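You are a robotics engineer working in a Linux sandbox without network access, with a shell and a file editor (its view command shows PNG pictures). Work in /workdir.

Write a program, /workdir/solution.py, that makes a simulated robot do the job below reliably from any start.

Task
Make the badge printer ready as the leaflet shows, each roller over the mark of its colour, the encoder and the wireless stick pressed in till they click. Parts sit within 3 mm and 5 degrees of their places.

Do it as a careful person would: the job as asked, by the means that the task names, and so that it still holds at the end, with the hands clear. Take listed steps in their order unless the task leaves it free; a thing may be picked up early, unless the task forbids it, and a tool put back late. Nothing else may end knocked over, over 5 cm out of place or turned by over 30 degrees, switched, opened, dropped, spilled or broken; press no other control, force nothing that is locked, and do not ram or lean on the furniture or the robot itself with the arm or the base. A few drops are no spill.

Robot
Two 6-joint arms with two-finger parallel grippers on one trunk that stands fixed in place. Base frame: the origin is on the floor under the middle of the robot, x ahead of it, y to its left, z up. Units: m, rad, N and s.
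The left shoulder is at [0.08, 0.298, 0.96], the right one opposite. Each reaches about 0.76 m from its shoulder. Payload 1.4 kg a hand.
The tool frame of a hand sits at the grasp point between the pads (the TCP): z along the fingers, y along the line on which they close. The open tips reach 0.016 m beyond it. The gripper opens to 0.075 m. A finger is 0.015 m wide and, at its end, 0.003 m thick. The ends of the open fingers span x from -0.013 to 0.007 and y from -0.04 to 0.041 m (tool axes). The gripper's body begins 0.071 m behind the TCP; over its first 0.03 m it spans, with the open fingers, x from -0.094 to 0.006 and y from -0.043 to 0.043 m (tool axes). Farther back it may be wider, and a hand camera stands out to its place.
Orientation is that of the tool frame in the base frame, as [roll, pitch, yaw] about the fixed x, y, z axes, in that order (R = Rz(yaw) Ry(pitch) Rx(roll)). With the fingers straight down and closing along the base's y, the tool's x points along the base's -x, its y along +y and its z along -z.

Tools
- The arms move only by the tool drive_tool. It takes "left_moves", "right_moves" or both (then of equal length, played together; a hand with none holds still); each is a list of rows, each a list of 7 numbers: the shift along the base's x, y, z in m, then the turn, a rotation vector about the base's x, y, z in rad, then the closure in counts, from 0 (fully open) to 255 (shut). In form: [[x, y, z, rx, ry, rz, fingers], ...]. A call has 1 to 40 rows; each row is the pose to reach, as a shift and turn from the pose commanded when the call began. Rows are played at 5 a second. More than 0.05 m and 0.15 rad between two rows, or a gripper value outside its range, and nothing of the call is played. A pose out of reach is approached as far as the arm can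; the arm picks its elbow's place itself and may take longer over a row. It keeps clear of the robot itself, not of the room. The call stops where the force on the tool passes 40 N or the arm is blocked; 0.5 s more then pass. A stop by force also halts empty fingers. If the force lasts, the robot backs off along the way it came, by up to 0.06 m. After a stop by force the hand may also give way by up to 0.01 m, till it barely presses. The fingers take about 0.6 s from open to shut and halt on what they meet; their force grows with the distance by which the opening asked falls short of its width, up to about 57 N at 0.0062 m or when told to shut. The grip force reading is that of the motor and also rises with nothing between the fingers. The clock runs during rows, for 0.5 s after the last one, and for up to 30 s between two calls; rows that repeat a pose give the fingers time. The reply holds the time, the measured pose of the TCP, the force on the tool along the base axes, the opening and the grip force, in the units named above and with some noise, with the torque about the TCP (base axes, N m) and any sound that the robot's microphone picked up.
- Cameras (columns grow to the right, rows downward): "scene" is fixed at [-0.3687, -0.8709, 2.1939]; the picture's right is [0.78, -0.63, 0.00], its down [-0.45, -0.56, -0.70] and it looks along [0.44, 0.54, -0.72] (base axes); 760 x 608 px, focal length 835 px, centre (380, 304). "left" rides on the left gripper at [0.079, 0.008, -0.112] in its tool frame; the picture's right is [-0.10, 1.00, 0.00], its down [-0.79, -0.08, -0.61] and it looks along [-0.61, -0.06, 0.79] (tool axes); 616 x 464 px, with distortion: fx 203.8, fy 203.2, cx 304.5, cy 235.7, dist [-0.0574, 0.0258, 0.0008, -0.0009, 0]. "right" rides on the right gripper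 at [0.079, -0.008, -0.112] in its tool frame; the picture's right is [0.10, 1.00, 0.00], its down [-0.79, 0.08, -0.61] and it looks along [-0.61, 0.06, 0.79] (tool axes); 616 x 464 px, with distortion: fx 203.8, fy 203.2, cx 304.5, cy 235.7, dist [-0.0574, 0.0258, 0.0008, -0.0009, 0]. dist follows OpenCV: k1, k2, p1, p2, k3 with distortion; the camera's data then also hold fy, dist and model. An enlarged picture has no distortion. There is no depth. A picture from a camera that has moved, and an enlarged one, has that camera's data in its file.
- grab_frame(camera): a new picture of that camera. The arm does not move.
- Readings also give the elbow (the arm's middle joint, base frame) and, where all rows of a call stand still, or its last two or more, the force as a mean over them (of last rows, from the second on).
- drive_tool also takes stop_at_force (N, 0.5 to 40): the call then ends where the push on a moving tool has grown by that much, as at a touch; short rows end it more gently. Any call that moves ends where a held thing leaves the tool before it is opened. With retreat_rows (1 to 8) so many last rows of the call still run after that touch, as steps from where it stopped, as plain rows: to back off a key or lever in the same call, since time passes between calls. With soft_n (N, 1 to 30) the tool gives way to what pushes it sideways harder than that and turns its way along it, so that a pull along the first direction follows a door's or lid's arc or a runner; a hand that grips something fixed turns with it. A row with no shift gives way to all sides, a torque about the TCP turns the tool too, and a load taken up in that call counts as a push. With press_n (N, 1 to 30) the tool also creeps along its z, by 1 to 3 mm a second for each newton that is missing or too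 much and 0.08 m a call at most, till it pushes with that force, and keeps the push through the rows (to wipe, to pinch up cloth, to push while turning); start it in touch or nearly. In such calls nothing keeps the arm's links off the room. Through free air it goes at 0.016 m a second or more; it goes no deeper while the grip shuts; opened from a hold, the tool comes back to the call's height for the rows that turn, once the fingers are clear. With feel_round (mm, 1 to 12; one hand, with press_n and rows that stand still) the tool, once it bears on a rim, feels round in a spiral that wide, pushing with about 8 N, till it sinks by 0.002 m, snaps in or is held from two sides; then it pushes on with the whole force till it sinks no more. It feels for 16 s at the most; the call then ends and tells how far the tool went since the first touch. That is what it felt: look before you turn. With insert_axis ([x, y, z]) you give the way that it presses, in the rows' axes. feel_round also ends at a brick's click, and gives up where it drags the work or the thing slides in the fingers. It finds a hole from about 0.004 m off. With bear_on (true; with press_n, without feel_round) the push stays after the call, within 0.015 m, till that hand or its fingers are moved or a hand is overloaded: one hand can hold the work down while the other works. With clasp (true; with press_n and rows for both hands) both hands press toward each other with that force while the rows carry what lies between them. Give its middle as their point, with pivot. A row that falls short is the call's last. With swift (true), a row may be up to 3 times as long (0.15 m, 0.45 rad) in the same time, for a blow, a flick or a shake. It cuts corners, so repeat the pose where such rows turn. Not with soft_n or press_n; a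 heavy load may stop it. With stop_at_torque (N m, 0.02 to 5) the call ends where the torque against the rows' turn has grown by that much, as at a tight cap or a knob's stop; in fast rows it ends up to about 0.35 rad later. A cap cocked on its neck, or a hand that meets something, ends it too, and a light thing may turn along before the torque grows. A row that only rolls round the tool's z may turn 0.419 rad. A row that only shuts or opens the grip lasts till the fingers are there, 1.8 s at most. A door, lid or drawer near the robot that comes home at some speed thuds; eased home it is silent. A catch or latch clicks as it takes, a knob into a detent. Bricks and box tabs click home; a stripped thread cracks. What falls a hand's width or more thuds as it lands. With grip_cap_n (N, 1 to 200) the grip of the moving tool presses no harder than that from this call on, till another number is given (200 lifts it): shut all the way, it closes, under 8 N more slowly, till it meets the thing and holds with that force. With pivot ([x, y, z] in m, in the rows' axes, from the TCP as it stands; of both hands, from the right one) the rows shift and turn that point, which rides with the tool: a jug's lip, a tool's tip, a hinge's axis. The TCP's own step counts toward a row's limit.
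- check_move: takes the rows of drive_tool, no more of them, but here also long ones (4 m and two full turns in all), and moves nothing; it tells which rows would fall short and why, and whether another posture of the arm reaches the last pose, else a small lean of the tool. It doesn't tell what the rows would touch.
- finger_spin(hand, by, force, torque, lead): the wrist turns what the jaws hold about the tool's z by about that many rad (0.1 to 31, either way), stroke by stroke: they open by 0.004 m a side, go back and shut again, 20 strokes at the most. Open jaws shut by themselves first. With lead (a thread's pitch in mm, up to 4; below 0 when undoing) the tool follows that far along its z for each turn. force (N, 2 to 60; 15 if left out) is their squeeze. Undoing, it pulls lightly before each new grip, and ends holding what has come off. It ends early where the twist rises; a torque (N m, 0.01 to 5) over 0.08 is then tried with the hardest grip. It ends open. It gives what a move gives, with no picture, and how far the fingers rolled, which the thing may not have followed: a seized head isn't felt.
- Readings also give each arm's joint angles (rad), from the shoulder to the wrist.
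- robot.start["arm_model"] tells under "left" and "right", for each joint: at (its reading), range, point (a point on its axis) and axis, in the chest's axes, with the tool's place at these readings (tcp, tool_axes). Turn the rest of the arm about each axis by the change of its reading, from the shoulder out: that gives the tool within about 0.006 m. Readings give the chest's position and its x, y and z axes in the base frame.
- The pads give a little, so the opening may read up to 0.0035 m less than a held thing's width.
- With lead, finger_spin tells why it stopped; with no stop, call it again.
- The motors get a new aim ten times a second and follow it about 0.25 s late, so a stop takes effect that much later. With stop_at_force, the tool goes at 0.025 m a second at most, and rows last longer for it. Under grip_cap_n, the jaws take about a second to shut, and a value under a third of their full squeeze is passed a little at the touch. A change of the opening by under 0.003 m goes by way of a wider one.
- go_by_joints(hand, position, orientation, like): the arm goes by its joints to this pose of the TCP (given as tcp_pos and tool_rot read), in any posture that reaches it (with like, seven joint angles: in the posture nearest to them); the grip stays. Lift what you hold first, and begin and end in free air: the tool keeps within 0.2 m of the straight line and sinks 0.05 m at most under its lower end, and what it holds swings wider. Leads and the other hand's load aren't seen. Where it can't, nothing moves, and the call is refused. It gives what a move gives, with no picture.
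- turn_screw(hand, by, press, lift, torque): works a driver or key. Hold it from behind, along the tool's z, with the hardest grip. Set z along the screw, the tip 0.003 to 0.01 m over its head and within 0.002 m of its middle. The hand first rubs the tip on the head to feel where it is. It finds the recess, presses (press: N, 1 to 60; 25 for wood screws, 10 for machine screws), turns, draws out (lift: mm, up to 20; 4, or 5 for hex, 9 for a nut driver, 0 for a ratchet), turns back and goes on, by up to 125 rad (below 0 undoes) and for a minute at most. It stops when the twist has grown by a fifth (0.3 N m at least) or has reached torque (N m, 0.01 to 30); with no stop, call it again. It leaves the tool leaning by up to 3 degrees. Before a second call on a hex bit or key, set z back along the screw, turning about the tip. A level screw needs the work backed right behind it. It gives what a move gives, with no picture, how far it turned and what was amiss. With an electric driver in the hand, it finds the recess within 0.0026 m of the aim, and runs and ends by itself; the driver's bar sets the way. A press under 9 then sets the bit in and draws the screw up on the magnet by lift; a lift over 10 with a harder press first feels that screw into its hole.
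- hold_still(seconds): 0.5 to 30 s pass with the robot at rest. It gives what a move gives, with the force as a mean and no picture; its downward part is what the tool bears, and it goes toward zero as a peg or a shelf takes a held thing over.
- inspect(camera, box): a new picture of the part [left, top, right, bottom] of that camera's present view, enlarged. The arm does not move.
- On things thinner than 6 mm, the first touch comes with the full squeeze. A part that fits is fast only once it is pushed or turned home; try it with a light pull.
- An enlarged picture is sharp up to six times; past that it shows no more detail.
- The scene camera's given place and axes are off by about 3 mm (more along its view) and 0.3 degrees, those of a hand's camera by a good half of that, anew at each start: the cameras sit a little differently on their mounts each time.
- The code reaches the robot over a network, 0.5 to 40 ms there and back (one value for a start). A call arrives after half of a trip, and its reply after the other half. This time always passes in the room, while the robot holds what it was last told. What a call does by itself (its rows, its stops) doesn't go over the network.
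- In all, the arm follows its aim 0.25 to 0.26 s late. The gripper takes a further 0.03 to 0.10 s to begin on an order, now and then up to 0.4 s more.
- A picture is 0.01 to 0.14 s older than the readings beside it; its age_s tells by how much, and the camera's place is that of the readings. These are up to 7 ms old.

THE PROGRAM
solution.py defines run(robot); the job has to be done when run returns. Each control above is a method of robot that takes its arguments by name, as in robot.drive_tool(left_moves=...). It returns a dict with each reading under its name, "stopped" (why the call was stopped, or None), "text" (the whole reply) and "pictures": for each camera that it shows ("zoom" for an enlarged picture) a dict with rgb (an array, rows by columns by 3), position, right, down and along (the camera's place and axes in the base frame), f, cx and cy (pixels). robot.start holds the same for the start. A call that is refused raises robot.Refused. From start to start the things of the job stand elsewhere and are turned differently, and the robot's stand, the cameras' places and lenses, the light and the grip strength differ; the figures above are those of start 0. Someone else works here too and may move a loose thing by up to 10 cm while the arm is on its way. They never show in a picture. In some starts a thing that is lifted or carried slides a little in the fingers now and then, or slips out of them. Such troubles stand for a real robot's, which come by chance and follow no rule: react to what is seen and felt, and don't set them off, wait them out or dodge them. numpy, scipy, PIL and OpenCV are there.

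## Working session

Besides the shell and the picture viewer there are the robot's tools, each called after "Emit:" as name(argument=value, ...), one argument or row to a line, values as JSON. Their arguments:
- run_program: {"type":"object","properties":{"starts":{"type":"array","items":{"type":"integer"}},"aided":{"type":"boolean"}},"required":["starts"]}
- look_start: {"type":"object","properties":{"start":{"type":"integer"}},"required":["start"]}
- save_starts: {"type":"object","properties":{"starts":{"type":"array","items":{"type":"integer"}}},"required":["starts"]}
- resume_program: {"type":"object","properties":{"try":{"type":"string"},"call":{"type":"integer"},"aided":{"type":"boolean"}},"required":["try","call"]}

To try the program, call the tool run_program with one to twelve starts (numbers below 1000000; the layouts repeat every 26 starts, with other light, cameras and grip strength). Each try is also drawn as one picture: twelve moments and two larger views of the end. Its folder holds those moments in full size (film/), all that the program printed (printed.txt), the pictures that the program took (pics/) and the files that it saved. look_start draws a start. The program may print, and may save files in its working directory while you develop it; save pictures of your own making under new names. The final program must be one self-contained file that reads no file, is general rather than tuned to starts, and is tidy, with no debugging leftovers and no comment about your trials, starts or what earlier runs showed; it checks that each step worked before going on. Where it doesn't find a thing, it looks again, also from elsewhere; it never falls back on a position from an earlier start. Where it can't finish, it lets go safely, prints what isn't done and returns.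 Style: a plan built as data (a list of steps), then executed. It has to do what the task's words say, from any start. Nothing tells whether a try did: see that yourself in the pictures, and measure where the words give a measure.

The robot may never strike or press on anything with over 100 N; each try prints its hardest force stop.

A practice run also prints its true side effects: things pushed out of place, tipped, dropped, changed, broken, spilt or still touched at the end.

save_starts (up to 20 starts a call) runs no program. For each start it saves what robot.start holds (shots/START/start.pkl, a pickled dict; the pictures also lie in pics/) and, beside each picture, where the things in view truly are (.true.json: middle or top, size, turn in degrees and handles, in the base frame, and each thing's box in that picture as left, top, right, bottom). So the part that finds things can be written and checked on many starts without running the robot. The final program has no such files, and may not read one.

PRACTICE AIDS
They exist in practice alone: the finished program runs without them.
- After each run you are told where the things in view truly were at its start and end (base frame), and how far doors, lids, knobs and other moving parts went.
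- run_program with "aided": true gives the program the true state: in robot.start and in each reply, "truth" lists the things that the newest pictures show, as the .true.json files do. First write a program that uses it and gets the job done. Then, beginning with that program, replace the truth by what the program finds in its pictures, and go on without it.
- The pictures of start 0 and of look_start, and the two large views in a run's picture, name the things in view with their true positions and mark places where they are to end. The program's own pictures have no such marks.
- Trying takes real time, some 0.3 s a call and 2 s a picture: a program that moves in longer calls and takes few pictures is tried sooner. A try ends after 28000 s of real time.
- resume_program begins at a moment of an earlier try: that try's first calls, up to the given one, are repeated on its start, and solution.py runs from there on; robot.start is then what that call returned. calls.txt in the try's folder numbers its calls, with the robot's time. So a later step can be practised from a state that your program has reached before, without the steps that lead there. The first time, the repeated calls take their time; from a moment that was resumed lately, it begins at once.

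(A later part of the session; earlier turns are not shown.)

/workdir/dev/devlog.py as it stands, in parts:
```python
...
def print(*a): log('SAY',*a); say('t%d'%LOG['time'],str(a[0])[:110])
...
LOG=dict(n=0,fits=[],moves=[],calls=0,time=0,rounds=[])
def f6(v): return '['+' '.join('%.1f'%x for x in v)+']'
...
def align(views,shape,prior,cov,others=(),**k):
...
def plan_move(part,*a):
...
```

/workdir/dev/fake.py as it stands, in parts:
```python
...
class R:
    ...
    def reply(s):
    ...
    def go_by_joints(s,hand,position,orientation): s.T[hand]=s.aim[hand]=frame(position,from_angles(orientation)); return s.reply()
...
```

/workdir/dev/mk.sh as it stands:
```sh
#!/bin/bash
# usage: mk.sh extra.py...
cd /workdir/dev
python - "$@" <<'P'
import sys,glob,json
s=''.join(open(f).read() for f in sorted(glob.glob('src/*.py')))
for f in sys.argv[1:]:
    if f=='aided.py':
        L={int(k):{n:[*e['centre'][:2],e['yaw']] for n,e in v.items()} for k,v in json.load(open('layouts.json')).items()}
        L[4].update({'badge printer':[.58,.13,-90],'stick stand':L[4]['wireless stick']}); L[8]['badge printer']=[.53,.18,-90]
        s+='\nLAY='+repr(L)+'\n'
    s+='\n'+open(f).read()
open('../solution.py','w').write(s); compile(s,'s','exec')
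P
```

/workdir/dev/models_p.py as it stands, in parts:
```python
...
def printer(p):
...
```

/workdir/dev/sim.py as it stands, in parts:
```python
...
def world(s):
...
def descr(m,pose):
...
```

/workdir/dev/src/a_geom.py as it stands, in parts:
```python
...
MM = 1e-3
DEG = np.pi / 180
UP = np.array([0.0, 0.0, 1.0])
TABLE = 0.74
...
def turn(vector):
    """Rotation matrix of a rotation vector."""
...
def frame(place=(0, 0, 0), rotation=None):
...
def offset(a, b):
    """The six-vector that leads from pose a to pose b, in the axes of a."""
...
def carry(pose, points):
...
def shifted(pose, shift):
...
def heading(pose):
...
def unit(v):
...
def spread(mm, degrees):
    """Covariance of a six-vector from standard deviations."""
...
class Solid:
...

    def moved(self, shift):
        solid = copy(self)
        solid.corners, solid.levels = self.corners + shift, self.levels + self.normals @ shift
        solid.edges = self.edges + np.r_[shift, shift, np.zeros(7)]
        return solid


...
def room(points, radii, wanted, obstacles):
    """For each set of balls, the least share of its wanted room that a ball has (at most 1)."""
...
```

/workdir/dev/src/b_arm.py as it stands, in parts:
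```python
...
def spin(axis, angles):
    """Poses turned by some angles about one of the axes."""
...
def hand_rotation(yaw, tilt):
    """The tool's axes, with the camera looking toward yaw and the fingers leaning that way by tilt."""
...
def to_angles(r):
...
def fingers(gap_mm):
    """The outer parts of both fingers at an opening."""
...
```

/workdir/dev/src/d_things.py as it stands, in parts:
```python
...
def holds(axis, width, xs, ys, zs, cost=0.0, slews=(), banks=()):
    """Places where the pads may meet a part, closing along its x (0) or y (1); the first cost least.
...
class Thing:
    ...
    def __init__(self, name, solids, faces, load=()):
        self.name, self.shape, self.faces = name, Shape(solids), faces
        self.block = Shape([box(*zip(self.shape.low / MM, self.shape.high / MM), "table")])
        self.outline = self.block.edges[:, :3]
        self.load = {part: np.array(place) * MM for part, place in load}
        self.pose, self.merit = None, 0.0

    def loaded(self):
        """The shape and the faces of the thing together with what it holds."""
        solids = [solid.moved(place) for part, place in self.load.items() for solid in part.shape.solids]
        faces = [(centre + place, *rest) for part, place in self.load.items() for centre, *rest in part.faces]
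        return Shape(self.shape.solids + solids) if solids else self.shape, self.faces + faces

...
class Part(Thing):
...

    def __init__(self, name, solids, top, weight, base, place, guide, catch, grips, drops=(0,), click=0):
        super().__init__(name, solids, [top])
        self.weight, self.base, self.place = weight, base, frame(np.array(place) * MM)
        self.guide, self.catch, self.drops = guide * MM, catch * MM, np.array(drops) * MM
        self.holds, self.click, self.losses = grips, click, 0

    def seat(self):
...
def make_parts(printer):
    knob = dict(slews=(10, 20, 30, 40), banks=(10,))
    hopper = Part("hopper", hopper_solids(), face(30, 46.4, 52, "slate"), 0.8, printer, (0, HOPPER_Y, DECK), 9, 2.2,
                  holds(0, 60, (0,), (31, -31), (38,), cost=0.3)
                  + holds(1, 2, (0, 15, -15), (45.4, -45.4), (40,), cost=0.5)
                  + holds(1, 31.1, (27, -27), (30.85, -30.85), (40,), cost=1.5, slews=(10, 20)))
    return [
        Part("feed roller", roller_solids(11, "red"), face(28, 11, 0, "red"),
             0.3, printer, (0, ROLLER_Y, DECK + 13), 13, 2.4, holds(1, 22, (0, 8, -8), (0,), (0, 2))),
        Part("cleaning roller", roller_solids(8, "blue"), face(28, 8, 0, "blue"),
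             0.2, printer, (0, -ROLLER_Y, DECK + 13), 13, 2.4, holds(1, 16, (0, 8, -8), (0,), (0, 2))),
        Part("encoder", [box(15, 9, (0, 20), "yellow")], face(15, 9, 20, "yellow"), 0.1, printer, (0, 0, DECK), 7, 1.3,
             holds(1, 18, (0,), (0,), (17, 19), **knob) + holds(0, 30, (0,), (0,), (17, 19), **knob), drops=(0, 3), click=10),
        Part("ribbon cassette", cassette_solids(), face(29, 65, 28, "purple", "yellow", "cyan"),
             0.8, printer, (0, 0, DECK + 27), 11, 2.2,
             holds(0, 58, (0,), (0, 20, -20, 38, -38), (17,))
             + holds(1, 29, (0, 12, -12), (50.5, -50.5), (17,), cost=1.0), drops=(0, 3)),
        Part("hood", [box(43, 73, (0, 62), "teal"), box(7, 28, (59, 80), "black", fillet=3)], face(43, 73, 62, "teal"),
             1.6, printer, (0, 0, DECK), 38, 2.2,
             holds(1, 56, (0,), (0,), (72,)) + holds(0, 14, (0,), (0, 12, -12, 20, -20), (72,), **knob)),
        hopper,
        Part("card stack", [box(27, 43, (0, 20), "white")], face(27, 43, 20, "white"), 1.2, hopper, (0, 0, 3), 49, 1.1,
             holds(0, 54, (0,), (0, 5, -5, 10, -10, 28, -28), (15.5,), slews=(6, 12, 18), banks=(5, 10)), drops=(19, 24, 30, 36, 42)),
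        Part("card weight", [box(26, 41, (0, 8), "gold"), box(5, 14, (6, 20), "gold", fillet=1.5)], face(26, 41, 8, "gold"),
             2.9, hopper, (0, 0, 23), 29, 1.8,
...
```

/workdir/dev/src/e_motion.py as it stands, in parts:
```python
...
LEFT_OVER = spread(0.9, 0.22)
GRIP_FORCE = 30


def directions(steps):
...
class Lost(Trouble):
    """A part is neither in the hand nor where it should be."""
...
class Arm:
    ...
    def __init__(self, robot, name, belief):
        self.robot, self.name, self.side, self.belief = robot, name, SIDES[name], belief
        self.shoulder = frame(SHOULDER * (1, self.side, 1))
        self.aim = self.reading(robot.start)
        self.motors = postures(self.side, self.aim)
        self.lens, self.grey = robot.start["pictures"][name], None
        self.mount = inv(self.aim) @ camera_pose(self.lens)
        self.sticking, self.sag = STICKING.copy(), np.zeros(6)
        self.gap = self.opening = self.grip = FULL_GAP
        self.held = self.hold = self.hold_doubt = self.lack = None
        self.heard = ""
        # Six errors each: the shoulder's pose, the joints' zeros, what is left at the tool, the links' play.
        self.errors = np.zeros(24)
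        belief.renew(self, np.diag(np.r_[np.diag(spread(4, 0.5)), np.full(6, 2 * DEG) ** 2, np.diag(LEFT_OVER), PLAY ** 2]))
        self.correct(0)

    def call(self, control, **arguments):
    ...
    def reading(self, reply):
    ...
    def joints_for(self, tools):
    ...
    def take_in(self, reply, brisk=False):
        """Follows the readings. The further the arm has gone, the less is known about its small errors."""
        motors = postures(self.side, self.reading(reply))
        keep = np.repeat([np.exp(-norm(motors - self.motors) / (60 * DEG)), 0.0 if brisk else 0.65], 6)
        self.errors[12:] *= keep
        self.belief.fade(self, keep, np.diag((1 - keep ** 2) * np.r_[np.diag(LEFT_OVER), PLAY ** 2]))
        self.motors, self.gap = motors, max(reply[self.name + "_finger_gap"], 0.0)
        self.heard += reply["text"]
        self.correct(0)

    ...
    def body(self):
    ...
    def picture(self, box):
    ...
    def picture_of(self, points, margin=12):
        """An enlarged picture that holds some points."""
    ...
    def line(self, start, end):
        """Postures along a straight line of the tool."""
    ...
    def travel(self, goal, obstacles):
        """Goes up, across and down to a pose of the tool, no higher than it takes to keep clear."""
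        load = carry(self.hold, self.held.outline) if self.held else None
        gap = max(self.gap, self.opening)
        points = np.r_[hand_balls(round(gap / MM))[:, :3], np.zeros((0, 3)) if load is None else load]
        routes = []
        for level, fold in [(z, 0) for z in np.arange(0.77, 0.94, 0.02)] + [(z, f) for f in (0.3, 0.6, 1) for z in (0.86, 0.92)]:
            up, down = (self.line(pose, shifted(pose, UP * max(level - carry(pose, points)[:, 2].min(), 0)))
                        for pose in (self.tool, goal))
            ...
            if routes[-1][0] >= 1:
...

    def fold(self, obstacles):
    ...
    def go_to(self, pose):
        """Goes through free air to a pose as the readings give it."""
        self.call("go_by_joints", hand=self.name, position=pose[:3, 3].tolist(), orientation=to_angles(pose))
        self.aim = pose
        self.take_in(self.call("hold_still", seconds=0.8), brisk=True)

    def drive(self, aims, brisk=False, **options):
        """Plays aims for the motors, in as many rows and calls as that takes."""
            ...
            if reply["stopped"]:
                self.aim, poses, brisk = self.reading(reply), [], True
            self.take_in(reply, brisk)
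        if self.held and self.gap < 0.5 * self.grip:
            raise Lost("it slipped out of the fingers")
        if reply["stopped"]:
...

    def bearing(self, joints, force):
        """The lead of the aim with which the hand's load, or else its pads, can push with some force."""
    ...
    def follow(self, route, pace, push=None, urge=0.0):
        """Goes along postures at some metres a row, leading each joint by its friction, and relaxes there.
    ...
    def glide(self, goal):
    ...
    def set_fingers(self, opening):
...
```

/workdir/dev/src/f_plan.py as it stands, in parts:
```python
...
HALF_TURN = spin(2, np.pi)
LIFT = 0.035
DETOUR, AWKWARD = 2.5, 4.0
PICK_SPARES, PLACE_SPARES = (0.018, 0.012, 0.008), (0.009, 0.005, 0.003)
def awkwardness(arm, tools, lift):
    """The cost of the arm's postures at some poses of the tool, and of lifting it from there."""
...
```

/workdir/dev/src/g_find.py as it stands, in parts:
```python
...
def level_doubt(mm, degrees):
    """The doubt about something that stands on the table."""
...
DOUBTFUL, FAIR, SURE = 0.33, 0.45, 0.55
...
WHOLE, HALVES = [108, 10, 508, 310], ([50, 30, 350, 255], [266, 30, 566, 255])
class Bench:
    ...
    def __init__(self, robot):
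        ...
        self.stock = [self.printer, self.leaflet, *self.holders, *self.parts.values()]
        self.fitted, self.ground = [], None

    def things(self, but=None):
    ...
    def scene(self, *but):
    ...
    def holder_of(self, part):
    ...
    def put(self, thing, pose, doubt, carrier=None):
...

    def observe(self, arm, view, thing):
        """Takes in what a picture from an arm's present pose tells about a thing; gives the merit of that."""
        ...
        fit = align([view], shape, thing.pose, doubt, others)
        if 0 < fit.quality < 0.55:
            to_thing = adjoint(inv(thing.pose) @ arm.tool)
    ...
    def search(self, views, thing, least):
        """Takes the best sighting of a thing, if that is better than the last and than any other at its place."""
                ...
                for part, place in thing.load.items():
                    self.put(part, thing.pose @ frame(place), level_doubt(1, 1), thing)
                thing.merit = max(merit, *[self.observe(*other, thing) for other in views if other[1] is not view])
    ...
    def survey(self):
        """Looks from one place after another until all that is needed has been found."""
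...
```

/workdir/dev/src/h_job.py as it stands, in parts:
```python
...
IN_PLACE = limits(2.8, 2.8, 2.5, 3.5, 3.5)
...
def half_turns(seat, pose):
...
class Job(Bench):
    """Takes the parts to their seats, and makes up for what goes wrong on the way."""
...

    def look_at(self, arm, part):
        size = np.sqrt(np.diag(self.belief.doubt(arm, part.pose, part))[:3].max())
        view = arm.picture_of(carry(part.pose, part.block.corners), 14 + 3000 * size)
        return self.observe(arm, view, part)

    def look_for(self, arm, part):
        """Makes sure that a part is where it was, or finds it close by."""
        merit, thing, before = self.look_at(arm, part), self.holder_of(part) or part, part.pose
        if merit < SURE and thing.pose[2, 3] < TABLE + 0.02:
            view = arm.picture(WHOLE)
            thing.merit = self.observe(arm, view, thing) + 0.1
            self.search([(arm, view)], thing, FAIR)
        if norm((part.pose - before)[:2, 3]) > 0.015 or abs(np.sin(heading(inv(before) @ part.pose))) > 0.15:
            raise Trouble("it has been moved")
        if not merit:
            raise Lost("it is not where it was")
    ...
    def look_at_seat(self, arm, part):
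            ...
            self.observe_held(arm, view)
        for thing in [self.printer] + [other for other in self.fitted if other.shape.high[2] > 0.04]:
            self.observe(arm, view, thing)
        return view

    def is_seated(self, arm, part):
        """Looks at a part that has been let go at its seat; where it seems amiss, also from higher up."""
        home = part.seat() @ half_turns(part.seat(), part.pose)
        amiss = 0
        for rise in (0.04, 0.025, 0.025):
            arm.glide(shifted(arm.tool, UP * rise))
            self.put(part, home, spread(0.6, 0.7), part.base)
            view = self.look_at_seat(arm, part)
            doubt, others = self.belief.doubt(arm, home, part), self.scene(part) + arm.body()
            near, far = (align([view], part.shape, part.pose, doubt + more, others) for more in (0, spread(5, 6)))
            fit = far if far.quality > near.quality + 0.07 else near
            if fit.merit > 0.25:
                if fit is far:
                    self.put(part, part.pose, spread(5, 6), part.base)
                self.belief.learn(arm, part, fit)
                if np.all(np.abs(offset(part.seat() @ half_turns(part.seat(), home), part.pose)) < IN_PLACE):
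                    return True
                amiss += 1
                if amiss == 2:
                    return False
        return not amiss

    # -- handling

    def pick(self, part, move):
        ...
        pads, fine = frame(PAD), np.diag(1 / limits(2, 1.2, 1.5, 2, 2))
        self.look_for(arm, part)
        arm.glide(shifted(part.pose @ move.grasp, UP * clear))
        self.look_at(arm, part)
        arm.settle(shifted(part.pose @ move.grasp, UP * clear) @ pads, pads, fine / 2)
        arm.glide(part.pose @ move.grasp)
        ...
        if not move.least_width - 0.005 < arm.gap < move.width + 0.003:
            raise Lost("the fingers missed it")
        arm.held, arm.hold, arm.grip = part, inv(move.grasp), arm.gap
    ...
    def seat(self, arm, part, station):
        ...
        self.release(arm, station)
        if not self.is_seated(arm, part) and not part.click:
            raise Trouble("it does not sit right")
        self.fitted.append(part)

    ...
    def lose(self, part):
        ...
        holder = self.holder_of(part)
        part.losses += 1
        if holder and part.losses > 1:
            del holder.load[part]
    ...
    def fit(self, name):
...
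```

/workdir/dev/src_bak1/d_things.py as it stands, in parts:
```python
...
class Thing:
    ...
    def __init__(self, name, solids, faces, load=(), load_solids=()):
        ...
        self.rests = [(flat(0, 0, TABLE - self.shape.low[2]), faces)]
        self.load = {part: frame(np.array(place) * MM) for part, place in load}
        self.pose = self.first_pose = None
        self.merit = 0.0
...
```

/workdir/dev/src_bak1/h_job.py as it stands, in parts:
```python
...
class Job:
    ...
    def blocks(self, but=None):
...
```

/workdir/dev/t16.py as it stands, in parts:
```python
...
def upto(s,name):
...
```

```bash
cd /workdir/dev; cp -r src src_bak2; python - <<'P'
import re
def sub(f,a,b,n=1):
    s=open(f).read(); assert s.count(a)>=1,(f,a); assert n!=1 or s.count(a)==1,(f,a,s.count(a)); open(f,'w').write(s.replace(a,b))
sub('src/a_geom.py','''    def moved(self, shift):
        solid = copy(self)
        solid.corners, solid.levels = self.corners + shift, self.levels + self.normals @ shift
        solid.edges = self.edges + np.r_[shift, shift, np.zeros(7)]
        return solid
''','''    def moved(self, pose):
        solid, r, e = copy(self), pose[:3, :3].T, self.edges
        solid.corners, solid.normals = carry(pose, self.corners), self.normals @ r
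        solid.levels = self.levels + solid.normals @ pose[:3, 3]
        solid.edges = np.c_[carry(pose, e[:, :3]), carry(pose, e[:, 3:6]), e[:, 6:9] @ r, e[:, 9:12] @ r, e[:, 12:]]
        return solid
''')
sub('src/d_things.py','''        self.load = {part: np.array(place) * MM for part, place in load}
''','''        self.load = {part: frame(np.array(place) * MM) for part, place in load}
''')
sub('src/d_things.py','''        solids = [solid.moved(place) for part, place in self.load.items() for solid in part.shape.solids]
        faces = [(centre + place, *rest) for part, place in self.load.items() for centre, *rest in part.faces]
''','''        places = {part: place if part.pose is None else inv(self.pose) @ part.pose for part, place in self.load.items()}
        solids = [solid.moved(place) for part, place in places.items() for solid in part.shape.solids]
        faces = [(carry(place, centre), *rest) for part, place in places.items() for centre, *rest in part.faces]
''')
sub('src/d_things.py','holds(1, 22, (0, 8, -8), (0,), (0, 2))),','holds(1, 22, (0, 8, -8), (0,), (2, 3.5)), drops=(0, 3)),')
sub('src/d_things.py','holds(1, 16, (0, 8, -8), (0,), (0, 2))),','holds(1, 16, (0, 8, -8), (0,), (1.5, 3)), drops=(0, 3)),')
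sub('src/d_things.py','drops=(0,), click=0','drops=(0, 3), click=0')
sub('src/d_things.py',', drops=(0, 3)),','),',0)
sub('src/d_things.py',', drops=(0, 3), click=10',', click=10')
# arm
sub('src/e_motion.py','''        self.heard = ""
        # Six''','''        self.heard, self.angles, self.adrift = "", robot.start[name + "_joint angles"], False
        # Six''')
sub('src/e_motion.py','''        self.heard += reply["text"]
''','''        self.heard, self.angles = self.heard + reply["text"], reply[self.name + "_joint angles"]
''')
sub('src/e_motion.py','''        self.call("go_by_joints", hand=self.name, position=pose[:3, 3].tolist(), orientation=to_angles(pose))
        self.aim = pose
''','''        self.call("go_by_joints", hand=self.name, position=pose[:3, 3].tolist(), orientation=to_angles(pose),
                  like=list(self.angles))
        self.aim, self.adrift = pose, False
''')
sub('src/e_motion.py','''                self.aim, poses, brisk = self.reading(reply), [], True
            self.take_in(reply, brisk)
        if self.held and self.gap < 0.5 * self.grip:
''','''                self.aim, self.adrift, poses, brisk = self.reading(reply), True, [], True
            self.take_in(reply, brisk)
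        if self.held and (self.gap < 0.5 * self.grip or "left the tool" in reply["text"]):
''')
sub('src/e_motion.py','''        load = carry(self.hold, self.held.outline) if self.held else None
        gap =''','''        if self.adrift:
            self.find_aim()
        load = carry(self.hold, self.held.outline) if self.held else None
        gap =''')
sub('src/e_motion.py','''    def drive(self, aims''','''    def find_aim(self):
        """A stop leaves the motors' aim unknown; this sets it anew, a little higher up."""
        self.follow(self.line(self.tool, shifted(self.tool, UP * LIFT)), 0.008)
        with suppress(Trouble):
            self.go_to(self.aim)

    def drive(self, aims''')
sub('src/e_motion.py','GRIP_FORCE = 30\n','GRIP_FORCE = 30\nLIFT = 0.035\n')
sub('src/f_plan.py','LIFT = 0.035\n','')
# bench
sub('src/g_find.py','self.fitted, self.ground = [], None','self.fitted, self.ground = self.printer.load, None')
sub('src/g_find.py','self.put(part, thing.pose @ frame(place), level_doubt(1, 1), thing)','self.put(part, thing.pose @ place, level_doubt(1, 1), thing)')
sub('src/g_find.py','def observe(self, arm, view, thing):','def observe(self, arm, view, thing, widely=True):')
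sub('src/g_find.py','if 0 < fit.quality < 0.55:','if widely and 0 < fit.quality < 0.55:')
sub('src/h_job.py','''    def look_at(self, arm, part):
        size = np.sqrt(np.diag(self.belief.doubt(arm, part.pose, part))[:3].max())
        view = arm.picture_of(carry(part.pose, part.block.corners), 14 + 3000 * size)
        return self.observe(arm, view, part)

    def look_for(self, arm, part):
        """Makes sure that a part is where it was, or finds it close by."""
        merit, thing, before = self.look_at(arm, part), self.holder_of(part) or part, part.pose
        if merit < SURE and thing.pose[2, 3] < TABLE + 0.02:
''','''    def look_at(self, arm, part):
        """Measures where a part is, at first together with its holder; gives the merit of that."""
        thing = self.holder_of(part) or part
        size = np.sqrt(np.diag(self.belief.doubt(arm, thing.pose, thing))[:3].max())
        view = arm.picture_of(np.r_[carry(part.pose, part.block.corners), carry(thing.pose, thing.block.corners)], 14 + 3000 * size)
        merit = self.observe(arm, view, thing)
        if merit and thing is not part:
            self.observe(arm, view, part, widely=False)
        return merit

    def look_for(self, arm, part, least):
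        """Makes sure that a part is where it was; where it is seen with too little merit, it is sought close by."""
        merit, thing, before = self.look_at(arm, part), self.holder_of(part) or part, part.pose
        if merit < least and thing.pose[2, 3] < TABLE + 0.02:
''')
sub('src/h_job.py','''        for thing in [self.printer] + [other for other in self.fitted if other.shape.high[2] > 0.04]:
            self.observe(arm, view, thing)
        return view
''','''        self.observe(arm, view, self.printer)
        if part.base is not self.printer:
            self.observe(arm, view, part.base, widely=False)
        return view
''')
s=open('src/h_job.py').read()
a=s.index('    def is_seated'); b=s.index('    # -- handling')
s=s[:a]+'''    def is_seated(self, arm, part):
        """Looks at a part that has been let go at its seat; where it is hidden or seems amiss, also from higher up."""
        flip, amiss = half_turns(part.seat(), part.pose), 0
        for rise in (0.04, 0.025, 0.025):
            arm.glide(shifted(arm.tool, UP * rise))
            self.put(part, part.seat() @ flip, level_doubt(0.4, 0.4), part.base)
            view = self.look_at_seat(arm, part)
            doubt, others = self.belief.doubt(arm, part.pose, part), self.scene(part) + arm.body()
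            near, far = (align([view], part.shape, part.pose, doubt + more, others) for more in (0, spread(5, 6)))
            if far.merit > max(near.merit + 0.07, 0.25) and np.any(np.abs(offset(part.seat() @ flip, far.pose)) > IN_PLACE):
                amiss += 1
                if amiss == 2:
                    self.put(part, far.pose, spread(1, 1), part.base)
                    return False
            elif max(near.merit, far.merit) > 0.25:
                self.observe(arm, view, part, widely=False)
                return True
        return True

'''+s[b:]
open('src/h_job.py','w').write(s)
sub('src/h_job.py','''        self.look_for(arm, part)
        arm.glide(shifted(part.pose @ move.grasp, UP * clear))
        self.look_at(arm, part)
''','''        self.look_for(arm, part, SURE)
        arm.glide(shifted(part.pose @ move.grasp, UP * clear))
        self.look_for(arm, part, DOUBTFUL)
''')
sub('src/h_job.py','''            raise Lost("the fingers missed it")''','''            part.misses += 1
            raise Lost("the fingers missed it")''')
sub('src/h_job.py','''        part.losses += 1
        if holder and part.losses > 1:''','''        if holder and part.misses > 1:''')
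sub('src/d_things.py','self.holds, self.click, self.losses','self.holds, self.click, self.misses')
sub('src/h_job.py','self.fitted.append(part)','self.fitted[part] = part.place')
P
grep -n "joint angles" fake.py | head; cat fake.py | head -60; python - <<'P'
import pickle
s=pickle.load(open('/workdir/shots/1/start.pkl','rb')); print(s.keys()); print(s['left_joint angles'] if 'left_joint angles' in s else None)
P
```

```text
# a crude stand-in robot for smoke tests: perfect arms, blank pictures, a survey that knows
import sys,pickle,os,json,numpy as np
N=int(sys.argv[1]); sys.argv=sys.argv[:1]
import sim
os.chdir('/tmp'); g={}; exec(compile(open('/workdir/solution.py').read(),'/workdir/solution.py','exec'),g); globals().update({k:v for k,v in g.items() if not k.startswith('__')})
class R:
    class Refused(Exception): pass
    def __init__(s,n):
        s.start=pickle.load(open('/workdir/shots/%d/start.pkl'%n,'rb'))
        s.T={h:frame(s.start[h+'_tcp_pos'],from_angles(s.start[h+'_tool_rot'])) for h in SIDES}; s.aim=dict(s.T); s.gap={h:.075 for h in SIDES}; s.t=0
    def reply(s):
        r=dict(time=s.t,stopped=None,text='time snap')
        for h in SIDES: r.update({h+'_tcp_pos':s.T[h][:3,3].tolist(),h+'_tool_rot':to_angles(s.T[h]),h+'_finger_gap':s.gap[h],h+'_wrist_force':[0,0,0]})
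        return r
    def go_by_joints(s,hand,position,orientation): s.T[hand]=s.aim[hand]=frame(position,from_angles(orientation)); return s.reply()
    def hold_still(s,seconds): return s.reply()
    def inspect(s,camera,box):
        k=616/(box[2]-box[0]); p=dict(s.start['pictures'][camera]); p.update(rgb=np.zeros((462,616,3),np.uint8),f=p['f']*k,cx=(p['cx']-box[0])*k,cy=(p['cy']-box[1])*k); return dict(s.reply(),pictures=dict(zoom=p))
    def drive_tool(s,left_moves=None,right_moves=None,**k):
        h='left' if left_moves else 'right'; rows=np.array(left_moves or right_moves); assert 0<len(rows)<=40
        d=np.diff(np.r_[np.zeros((1,7)),rows],axis=0); assert norm(d[:,:3],axis=1).max()<.05 and norm(d[:,3:6],axis=1).max()<.15,d
        a=s.aim[h]; s.T[h]=s.aim[h]=frame(a[:3,3]+rows[-1,:3],turn(rows[-1,3:6])@a[:3,:3]); s.t+=len(rows)*.2+.5
        s.gap[h]=.075*(1-rows[-1,6]/255) if rows[-1,6]<255 else g.get('WIDTH',0); return s.reply()
g['_align' if '_align' in g else 'align']=lambda views,shape,prior,cov,others=(),**k: Fit(prior,np.linalg.inv(spread(.1,.1)),.9,100)
pm=g['plan_move']
def pm2(*a):
    m=pm(*a); g['WIDTH']=m.width if m else 0; return m
g['plan_move']=pm2
W={t.name:t.pose for t in sim.world(N).stock}
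def study(self,views):
    for t in self.stock:
        if t.pose is None: self.put(t,W[t.name],level_doubt(2,1))
        t.merit=1
Bench.study=study
g['run'](R(N))
dict_keys(['stopped', 'text', 'time', 'left_tcp_pos', 'left_tool_rot', 'left_wrist_force', 'left_ft_torque', 'left_finger_gap', 'left_grip_force', 'left_joint angles', 'left_elbow', 'right_tcp_pos', 'right_tool_rot', 'right_wrist_force', 'right_ft_torque', 'right_finger_gap', 'right_grip_force', 'right_joint angles', 'right_elbow', 'chest position', 'chest axes', 'pictures', 'arm_model'])
[0.398, 0.049, 0.0, 1.592, 1.501, 1.559, 0.387]
```

```bash
cd /workdir/dev; python - <<'P'
def sub(f,a,b,n=1):
    s=open(f).read(); assert s.count(a)>=1,(f,a); assert n!=1 or s.count(a)==1,(f,a,s.count(a)); open(f,'w').write(s.replace(a,b))
sub('src/h_job.py','''            if far.merit > max(near.merit + 0.07, 0.25) and np.any(np.abs(offset(part.seat() @ flip, far.pose)) > IN_PLACE):
''','''            beside = np.any(np.abs(offset(part.seat() @ flip, far.pose)) > IN_PLACE)
            if beside and far.merit > max(near.merit + 0.07, 0.25) and not part.click:
''')
sub('src/h_job.py','if not self.is_seated(arm, part) and not part.click:','if not self.is_seated(arm, part):')
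sub('fake.py',"h+'_wrist_force':[0,0,0]}","h+'_wrist_force':[0,0,0],h+'_joint angles':[0]*7}")
sub('fake.py',"def go_by_joints(s,hand,position,orientation):","def go_by_joints(s,hand,position,orientation,like):")
P
cat > exp8.py <<'P'

def run(robot):
  try:
    job=Job(robot); job.survey(); arm=job.arms[1]; part=job.parts['card stack']; job.arms[0].fold(job.blocks())
    def where(tag):
        before=part.pose
        arm.glide(shifted(arm.tool,UP*.05))
        view=arm.picture(WHOLE); part.merit=0; job.search([(arm,view)],part,.3); job.look_at(arm,part)
        part.pose=part.pose@half_turns(before,part.pose)
        say(tag,'moved',f6([*(part.pose-before)[:2,3]/MM,(heading(part.pose)-heading(before))/DEG]),'merit %.2f'%part.merit,'now',f6([*part.pose[:2,3]/MM,heading(part.pose)/DEG]))
    def touch_pose(point,gap,rolls,azs,height=0.0,shift=(0,0,0)):
        best=[]
        base=np.arctan2(point[1]+.3,point[0]-.06)
        for az,tilt,roll in product(azs,range(0,81,5),rolls):
            R=hand_rotation(base+az*DEG,tilt*DEG)@turn((0,0,roll*DEG))
            tips=fingers(gap).corners; tips=tips[tips[:,2]>.015]@R.T; low=tips[tips[:,2]<tips[:,2].min()+.0005].mean(0)
            T=frame(point-low,R); c=awkwardness(arm,T,.03)+awkwardness(arm,shifted(T,shift),.03)
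            if np.isfinite(c):
                r=arm.room(arm.joints_for(shifted(T,UP*.003))[None],gap*MM,job.scene())[0]
                if r>.6: best.append((c+4*(1-r)**2,az,tilt,roll,T))
        b=min(best,key=lambda b:b[0]); say('  pose',f6(b[:4])); return b[4]
    def pressed(goals,force):
        route=np.concatenate([arm.line(a,b) for a,b in zip([arm.tool]+goals,goals)])
        sag=arm.sag.copy(); arm.sag=sag+arm.bearing(route[0],-UP*force); arm.follow(route,.004); arm.sag=sag
    def approach(point_of,gap,rolls,azs,shift=(0,0,0)):
        arm.opening=gap*MM; T=touch_pose(point_of(),gap,rolls,azs,shift=shift); rel=inv(part.pose)@T
        arm.travel(shifted(T,UP*.04),job.blocks()); job.look_at(arm,part)
        arm.glide(shifted(part.pose@rel,UP*.008)); arm.glide(shifted(part.pose@rel,-UP*.001))
    inward=lambda: unit(np.array([.06,-.3,0])-part.pose[:3,3]*(1,1,0))
    # A: one tip on the top, drawn inward
    for force in (3,8):
        approach(lambda: part.pose[:3,3]+UP*.02+inward()*.017,0,range(-105,106,15),(-10,0,10),inward()*.05)
        pressed([shifted(arm.tool,inward()*.05)],force); where('A%d'%force)
    # B: two tips on the top, turned
    if norm(part.pose[:2,3]-(.06,-.3))<.72:
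        approach(lambda: part.pose[:3,3]+UP*.02+inward()*.005,40,(0,),(10,15,20))
        c=carry(arm.tool,[0,0,.016]); G=frame(c+inward()*.02)@spin(2,-30*DEG)@frame(-c)
        pressed([G@arm.tool],7); where('B')
    # D: a push at the side, near a corner
    x=np.sign(inward()@part.pose[:3,0])*.02
    side=lambda: carry(part.pose,[x,-.043-.018,.008])
    approach(side,0,range(-105,106,15),(-10,0,10,20),part.pose[:3,1]*.05)
    arm.glide(shifted(arm.tool,part.pose[:3,1]*.05)); where('D')
    # C: a pinch at a corner
    cs=[(sx,sy) for sx in (1,-1) for sy in (1,-1)]
    sx,sy=max(cs,key=lambda c: (part.pose[:3,:2]@c)@inward()); d=part.pose[:3,:2]@(sx,sy)/2**.5
    az=(np.arctan2(-d[1],-d[0])-np.arctan2(-inward()[1],-inward()[0]))/DEG
    corner=carry(part.pose,[sx*.027,sy*.043,.006])
    best=[]
    for tilt in range(0,61,5):
        R=hand_rotation(np.arctan2(-d[1],-d[0]),tilt*DEG); tips=fingers(0).corners; tips=tips[tips[:,2]>.015]@R.T; low=tips[tips[:,2]<tips[:,2].min()+.0005].mean(0)
        T=frame(corner-d*.014-low,R); c=awkwardness(arm,T,.03)
        if np.isfinite(c) and arm.room(arm.joints_for(T)[None],.075,job.scene())[0]>.4: best.append((c,tilt,T))
    c,tilt,T=min(best,key=lambda b:b[0]); say('corner az %.0f tilt %d'%(az,tilt)); rel=inv(part.pose)@T
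    arm.opening=.075; arm.travel(shifted(T,UP*.04),job.blocks()); job.look_at(arm,part); arm.glide(shifted(part.pose@rel,UP*.02)); arm.glide(part.pose@rel)
    arm.set_fingers(0); say('gap',arm.gap); arm.picture(WHOLE); arm.glide(shifted(arm.tool,UP*.02)); say('gap',arm.gap); arm.picture(WHOLE); arm.glide(shifted(arm.tool,-UP*.02)); arm.set_fingers(.075); where('C')
  except Exception: say(traceback.format_exc()[-600:])
  finally: pickle.dump({k:v for k,v in LOG.items() if k!='job'},open('log.pkl','wb'))
P
./mk.sh devlog.py; timeout 500 python fake.py 1 | tail -5; ./mk.sh devlog.py exp8.py; timeout 300 python fake.py 8 | tail
```

```text
t2915 card weight: it does not go in
t3561 card weight: it does not go in
t4207 card weight: it does not go in
t4853 card weight: it does not go in
t4869 Stopped: too many attempts have failed. Not done: lay the weight on the cards; put the lid on the hopper; stan
  pose [1.8 10.0 60.0 -90.0]
A8 moved [0.0 0.0 -0.0] merit 0.00 now [793.0 -162.0 29.0]
  pose [4.1 -10.0 65.0 75.0]
D moved [0.0 0.0 0.0] merit 0.00 now [793.0 -162.0 29.0]
Traceback (most recent call last):
  File "/workdir/solution.py", line 1932, in run
    c,tilt,T=min(best,key=lambda b:b[0]); say('corner az %.0f tilt %d'%(az,tilt)); rel=inv(part.pose)@T
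             ~~~^^^^^^^^^^^^^^^^^^^^^^^^
ValueError: min() iterable argument is empty
```

Emit:
run_program(
  starts=[8],
  aided=true,
)

```text
start 8: the program ran to its end; ended at 81 s after 28 calls; force stops 0; side effects: none; picture: runs/018_start8/film.png
truly, at the start (base frame, m): feed roller middle [0.34, 0.247, 0.757], turned -119.0 degrees; cleaning roller middle [0.363, 0.289, 0.757], turned -119.0 degrees; ribbon cassette middle [0.361, 0.505, 0.754], turned -145.0 degrees; printer hood middle [0.584, 0.48, 0.78], turned -72.0 degrees; card hopper middle [0.525, -0.152, 0.766], turned -26.0 degrees; blank card stack middle [0.793, -0.162, 0.75], turned -61.0 degrees; card weight middle [0.401, -0.257, 0.75], turned 28.0 degrees; hopper lid middle [0.32, -0.008, 0.751], turned 163.0 degrees; card catcher middle [0.62, -0.267, 0.754], turned -1.0 degrees; card encoder middle [0.483, 0.471, 0.75], turned -65.0 degrees; wireless stick middle [0.39, 0.131, 0.769], turned -85.0 degrees; roller rest middle [0.351, 0.268, 0.752], turned -119.0 degrees; stick stand middle [0.39, 0.131, 0.749], turned -85.0 degrees
truly, at the end (base frame, m): feed roller middle [0.34, 0.247, 0.757], turned -119.0 degrees; cleaning roller middle [0.363, 0.289, 0.757], turned -119.0 degrees; ribbon cassette middle [0.361, 0.505, 0.754], turned -145.0 degrees; printer hood middle [0.584, 0.48, 0.78], turned -72.0 degrees; card hopper middle [0.525, -0.152, 0.766], turned -26.0 degrees; blank card stack middle [0.79, -0.163, 0.75], turned -61.0 degrees; card weight middle [0.401, -0.257, 0.75], turned 28.0 degrees; hopper lid middle [0.32, -0.008, 0.751], turned 163.0 degrees; card catcher middle [0.586, -0.273, 0.754], turned 0.0 degrees; card encoder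 middle [0.483, 0.471, 0.75], turned -65.0 degrees; wireless stick middle [0.39, 0.131, 0.769], turned -85.0 degrees; printer leaflet middle [0.725, 0.132, 0.873], turned -85.0 degrees; roller rest middle [0.351, 0.268, 0.752], turned -119.0 degrees; badge printer middle [0.53, 0.18, 0.79], turned -90.0 degrees; stick stand middle [0.39, 0.131, 0.749], turned -85.0 degrees
  pose [2.3 -10.0 70.0 75.0]
d'%force)
                                                     ~~~~~^^^^^^^^^^^^^
  File "solution.py", line 1886, in where
    view=arm.picture(WHOLE); part.merit=0; job.search([(arm,view)],part,.3); job.look_at(arm,part)
                                           ~~~~~~~~~~^^^^^^^^^^^^^^^^^^^^^^
  File "solution.py", line 1436, in search
    thing.merit = max(merit, *[self.observe(*other, thing) for other in views if other[1] is not view])
                  ~~~^^^^^^^^^^^^^^^^^^^^^^^^^^^^^^^^^^^^^^^^^^^^^^^^^^^^^^^^^^^^^^^^^^^^^^^^^^^^^^^^^^
TypeError: 'numpy.float64' object is not iterable
```

```bash
cd /workdir/dev; sed -i 's/thing.merit = max(merit, \*\[self.observe(\*other, thing) for other in views if other\[1\] is not view\])/thing.merit = max([merit] + [self.observe(*other, thing) for other in views if other[1] is not view])/' src/g_find.py; grep -n "max(.*\*\[" src/*.py; tail -12 ../runs/018_start8/log.txt | cut -c1-200; grep FOUND ../runs/018_start8/log.txt
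```

```text
src/g_find.py:194:                thing.merit = max(thing.merit, *[self.observe(arm, view, thing) for arm, view in views])
    pic12 stick stand q0.74 n28 d[0.1 -0.2 -0.1 0.0 -0.0 -0.6] sd[0.7 1.1 1.0 0.2 0.3 1.6]
    pic9 hopper lid q0.60 n7 d[0.2 0.0 -0.4 -0.1 -0.0 0.0] sd[0.8 0.7 1.0 0.2 0.2 0.6]
    pic10 encoder q0.66 n7 d[-0.0 -0.1 -0.0 -0.0 -0.0 -0.2] sd[1.2 0.7 0.8 0.1 0.2 3.7]
ROUND [9, 10, 11, 12] prin1.00 leaf0.67 rest0.67 stan0.75 enco0.50 cass0.63 hood0.76 hopp0.67 stac0.53 weig0.50 lid0.58 catc0.66
FOUND printer [531.3 184.6 0.2], leaflet [728.6 139.3 5.7], roller rest [350.2 272.4 -28.9], stick stand [390.0 136.1 6.0], feed roller [338.6 251.4 -28.9], cleaning roller [361.9 293.4 -28.9], encode
  l p28 dq[27.7 -9.1 29.2 -18.9 -7.1 -19.5] miss[-0.2 -0.2 0.1 0.1 0.1 -0.2] mm[0.5 -1.2 0.8] gap0.0 t58 c21 
  r p28 dq[-18.1 64.3 -25.7 -95.7 1.4 51.2] miss[0.1 0.0 0.3 0.6 -0.1 0.0] mm[-2.3 0.8 -4.6] gap0.0 t65 c22 
    pic13 card stack q0.69 n54 d[-1.8 0.4 0.1 -0.0 -0.5 -0.3] sd[5.4 4.1 3.8 0.5 0.4 1.2]
  r p8 dq[0.0 2.5 1.9 -5.8 0.7 -0.0] miss[0.0 -0.0 0.2 0.4 -0.1 0.0] mm[-1.2 -0.0 -2.2] gap0.0 t67 c24 
  r p8 dq[0.0 1.6 -1.2 -0.9 0.1 -0.0] miss[-0.0 -0.0 0.3 -0.7 -0.2 0.0] mm[-0.4 0.4 0.4] gap0.0 t69 c25 
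  r p4 dq[-0.2 -9.9 23.2 -13.3 -0.2 -0.1] miss[0.1 0.2 0.2 2.1 0.2 -0.2] mm[-5.3 -0.6 -12.0] gap0.0 t77 c26 
  r p8 dq[-0.1 -8.3 3.5 4.8 -0.0 -0.0] miss[0.1 -0.3 -0.1 -0.5 -0.1 0.0] mm[1.9 1.3 6.0] gap0.0 t80 c27 
FOUND printer [531.3 184.6 0.2], leaflet [728.6 139.3 5.7], roller rest [350.2 272.4 -28.9], stick stand [390.0 136.1 6.0], feed roller [338.6 251.4 -28.9], cleaning roller [361.9 293.4 -28.9], encoder [481.9 477.2 24.7], ribbon cassette [358.3 510.1 125.4], hood [582.0 485.7 18.5], hopper [526.9 -147.5 64.8], card stack [795.4 -156.1 30.3], card weight [403.3 -252.7 118.7], hopper lid [320.3 -3.5 73.2], catcher [623.2 -261.8 89.4], wireless stick [390.0 136.1 6.0]
```

View /workdir/runs/018_start8/film.png

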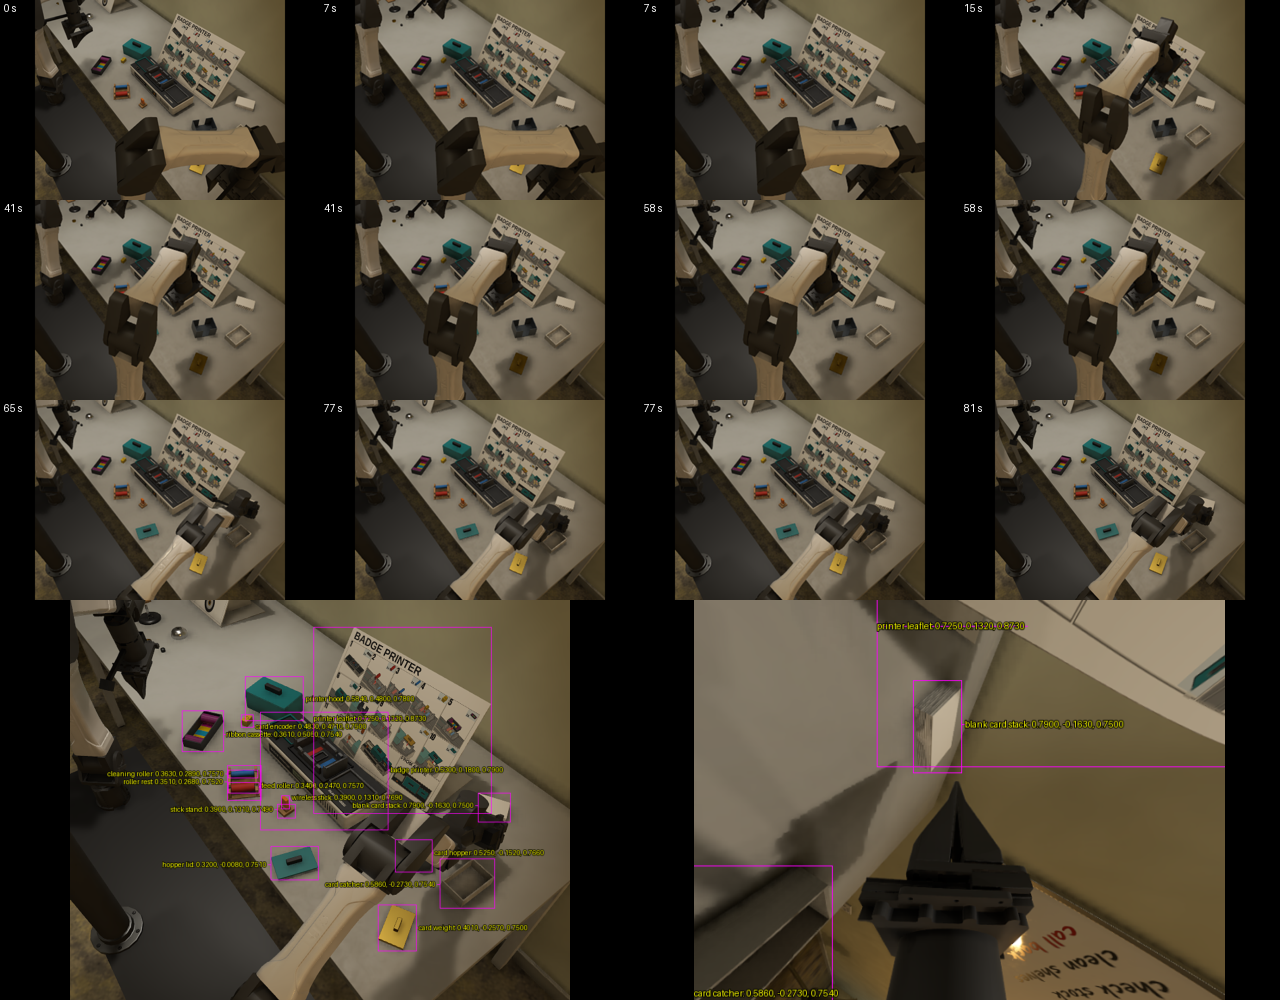

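```bash
cd /workdir/dev; python - <<'P'
from sim import *
for s in range(20):
    b=world(s); p=b.parts['card stack']; d=sorted((round(norm(t.pose[:2,3]-p.pose[:2,3]),2),t.name) for t in b.things(p))[:2]
    v=p.pose[:2,3]-(.06,-.3)
    print(s,p.pose[:2,3],'r %.2f'%norm(v),'closing off radial %.0f'%((heading(p.pose)-np.arctan2(v[1],v[0]))/DEG%180),d)
P
```

```text
0 [ 0.48 -0.15] r 0.45 closing off radial 10 [(np.float64(0.14), 'card weight'), (np.float64(0.16), 'catcher')]
1 [ 0.32 -0.01] r 0.39 closing off radial 14 [(np.float64(0.15), 'stick stand'), (np.float64(0.15), 'wireless stick')]
2 [ 0.5  -0.24] r 0.45 closing off radial 168 [(np.float64(0.12), 'hopper'), (np.float64(0.14), 'hopper lid')]
3 [ 0.4  -0.17] r 0.36 closing off radial 113 [(np.float64(0.11), 'card weight'), (np.float64(0.15), 'stick stand')]
4 [ 0.42 -0.25] r 0.36 closing off radial 68 [(np.float64(0.11), 'card weight'), (np.float64(0.14), 'hopper lid')]
5 [ 0.5  -0.17] r 0.46 closing off radial 122 [(np.float64(0.12), 'card weight'), (np.float64(0.13), 'hopper')]
6 [ 0.49 -0.1 ] r 0.47 closing off radial 129 [(np.float64(0.12), 'encoder'), (np.float64(0.13), 'catcher')]
7 [ 0.72 -0.17] r 0.67 closing off radial 161 [(np.float64(0.17), 'printer'), (np.float64(0.19), 'encoder')]
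8 [ 0.79 -0.16] r 0.75 closing off radial 18 [(np.float64(0.2), 'catcher'), (np.float64(0.27), 'hopper')]
9 [ 0.51 -0.25] r 0.45 closing off radial 87 [(np.float64(0.13), 'hopper'), (np.float64(0.14), 'card weight')]
10 [ 0.6  -0.16] r 0.56 closing off radial 150 [(np.float64(0.15), 'catcher'), (np.float64(0.21), 'card weight')]
11 [ 0.59 -0.03] r 0.60 closing off radial 60 [(np.float64(0.12), 'card weight'), (np.float64(0.21), 'catcher')]
12 [ 0.41 -0.22] r 0.36 closing off radial 60 [(np.float64(0.12), 'hopper'), (np.float64(0.12), 'hopper lid')]
13 [ 0.55 -0.13] r 0.51 closing off radial 26 [(np.float64(0.15), 'card weight'), (np.float64(0.19), 'catcher')]
14 [ 0.49 -0.07] r 0.49 closing off radial 81 [(np.float64(0.13), 'hopper'), (np.float64(0.15), 'encoder')]
15 [ 0.57 -0.21] r 0.52 closing off radial 103 [(np.float64(0.12), 'card weight'), (np.float64(0.14), 'hopper')]
16 [ 0.72 -0.27] r 0.66 closing off radial 143 [(np.float64(0.17), 'catcher'), (np.float64(0.17), 'hopper')]
17 [ 0.35 -0.24] r 0.30 closing off radial 120 [(np.float64(0.16), 'card weight'), (np.float64(0.23), 'hopper lid')]
18 [ 0.54 -0.32] r 0.48 closing off radial 55 [(np.float64(0.13), 'hopper'), (np.float64(0.16), 'card weight')]
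19 [ 0.29 -0.  ] r 0.38 closing off radial 174 [(np.float64(0.13), 'card weight'), (np.float64(0.13), 'hopper lid')]
```

```bash
cd /workdir/dev; python - <<'P'
s=open('exp8.py').read()
s=s.replace("for force in (3,8):","for force in (4,9):").replace("UP*.02+inward()*.017,0,range(-105,106,15),(-10,0,10),inward()*.05)","UP*.02,0,range(-105,106,15),(-10,0,10),inward()*.025)").replace("pressed([shifted(arm.tool,inward()*.05)],force)","pressed([shifted(arm.tool,inward()*.025)],force)").replace("frame(c+inward()*.02)@spin(2,-30*DEG)","frame(c+inward()*.005)@spin(2,-25*DEG)")
open('exp8.py','w').write(s)
P
./mk.sh devlog.py exp8.py; timeout 300 python fake.py 16 | tail -12
```

```text
  pose [0.7 0.0 40.0 -105.0]
A4 moved [0.0 0.0 -0.0] merit 0.00 now [720.0 -270.0 146.0]
  pose [0.7 0.0 40.0 -105.0]
A9 moved [0.0 0.0 -0.0] merit 0.00 now [720.0 -270.0 146.0]
  pose [2.7 10.0 50.0 0.0]
B moved [0.0 0.0 0.0] merit 0.00 now [720.0 -270.0 146.0]
  pose [1.1 10.0 50.0 -75.0]
D moved [0.0 0.0 0.0] merit 0.00 now [720.0 -270.0 146.0]
corner az 8 tilt 40
gap 0
gap 0
C moved [0.0 0.0 0.0] merit 0.00 now [720.0 -270.0 146.0]
```

Emit:
run_program(
  starts=[16],
  aided=true,
)

```text
start 16: the program ran to its end; ended at 178 s after 75 calls; force stops 0; side effects: none; picture: runs/019_start16/film.png
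truly, at the start (base frame, m): feed roller middle [0.496, 0.21, 0.757], turned -87.0 degrees; cleaning roller middle [0.493, 0.257, 0.757], turned -87.0 degrees; ribbon cassette middle [0.52, 0.435, 0.754], turned 30.0 degrees; printer hood middle [0.746, 0.393, 0.78], turned 179.0 degrees; card hopper middle [0.648, -0.115, 0.766], turned -177.0 degrees; blank card stack middle [0.72, -0.271, 0.75], turned 55.0 degrees; card weight middle [0.453, -0.009, 0.75], turned 111.0 degrees; hopper lid middle [0.478, -0.14, 0.751], turned -37.0 degrees; card catcher middle [0.553, -0.281, 0.754], turned 54.0 degrees; card encoder middle [0.444, 0.152, 0.75], turned 40.0 degrees; wireless stick middle [0.522, 0.104, 0.769], turned -104.0 degrees
truly, at the end (base frame, m): feed roller middle [0.496, 0.21, 0.757], turned -87.0 degrees; cleaning roller middle [0.493, 0.257, 0.757], turned -87.0 degrees; ribbon cassette middle [0.52, 0.435, 0.754], turned 30.0 degrees; printer hood middle [0.746, 0.393, 0.78], turned 179.0 degrees; card hopper middle [0.648, -0.115, 0.766], turned -177.0 degrees; blank card stack middle [0.703, -0.278, 0.75], turned 66.0 degrees; card weight middle [0.453, -0.009, 0.75], turned 111.0 degrees; hopper lid middle [0.478, -0.14, 0.751], turned -37.0 degrees; card catcher middle [0.553, -0.281, 0.754], turned 54.0 degrees; card encoder middle [0.444, 0.152, 0.75], turned 40.0 degrees; wireless stick middle [0.522, 0.104, 0.769], turned -104.0 degrees; stick stand middle [0.522, 0.104, 0.749], turned -104.0 degrees; roller rest middle [0.495, 0.233, 0.752], turned -87.0 degrees; badge printer middle [0.63, 0.13, 0.79], turned -90.0 degrees
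  pose [0.6 0.0 35.0 -105.0]
A4 moved [-20.9 -3.2 0.1] merit 0.65 now [691.8 -292.7 143.6]
  pose [0.5 0.0 30.0 105.0]
A9 moved [-18.3 2.8 -0.0] merit 0.68 now [674.7 -289.4 143.6]
  pose [1.3 10.0 40.0 0.0]
B moved [-0.8 1.3 -2.1] merit 0.59 now [674.1 -287.4 141.6]
  pose [0.6 20.0 35.0 -75.0]
D moved [-7.9 -20.2 5.4] merit 0.71 now [666.4 -307.6 147.1]
corner az 13 tilt 30
gap 0.0
gap 0.0
C moved [27.9 11.6 7.1] merit 0.53 now [694.2 -296.3 154.3]
```

```bash
cd /workdir/dev; cat > t40.py <<'P'
from t16 import *
def tryit(s,name,hs):
    b,p=upto(s,name); p.holds=hs; t0=time.time(); m=plan_move(p,b.arms,b.things(),b.ground)
    if m is None: print(s,name,'FAIL %.0fs'%(time.time()-t0)); return
    print(s,name,'%s cost %.1f src %.1f w%d %s>%s'%(m.arm.name,m.cost,np.min(m.source.costs[m.source.gaps>0]),m.width/MM+.5,descr(m,m.source.pose),descr(m,m.target.pose)),'skew%d/%d'%((np.arctan2(m.grasp[1,1],m.grasp[0,1])/DEG+45.5)%90-45,round(np.arcsin(m.grasp[2,1])/DEG)),'seat' if m.target.drop is not None else 'table','%.0fs'%(time.time()-t0))
for banks in [(10,20),(10,20,30)]:
    k=dict(slews=(10,20,30),banks=banks)
    tryit(11,'encoder',holds(1,18,(0,),(0,),(17,19),**k)+holds(0,30,(0,),(0,),(17,19),**k))
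    tryit(15,'hood',holds(1,56,(0,),(0,),(72,))+holds(0,14,(0,),(0,12,-12,20,-20),(72,),**k))
    tryit(15,'catcher',holds(0,60,(0,),(0,18,-18,34,-34),(19,))+holds(1,2.6,(0,8,-8,15,-15),(46.7,-46.7),(19,25,27),cost=.5,**k))
P
python t40.py
```

```text
11 encoder FAIL 9s
15 hood FAIL 3s
15 catcher right cost 12.1 src 3.4 w7 t57/b23>t57/b85 skew0/-20 table 15s
11 encoder FAIL 9s
15 hood FAIL 5s
15 catcher right cost 11.7 src 1.9 w9 t60/b32>t60/b78 skew0/-30 table 20s
```

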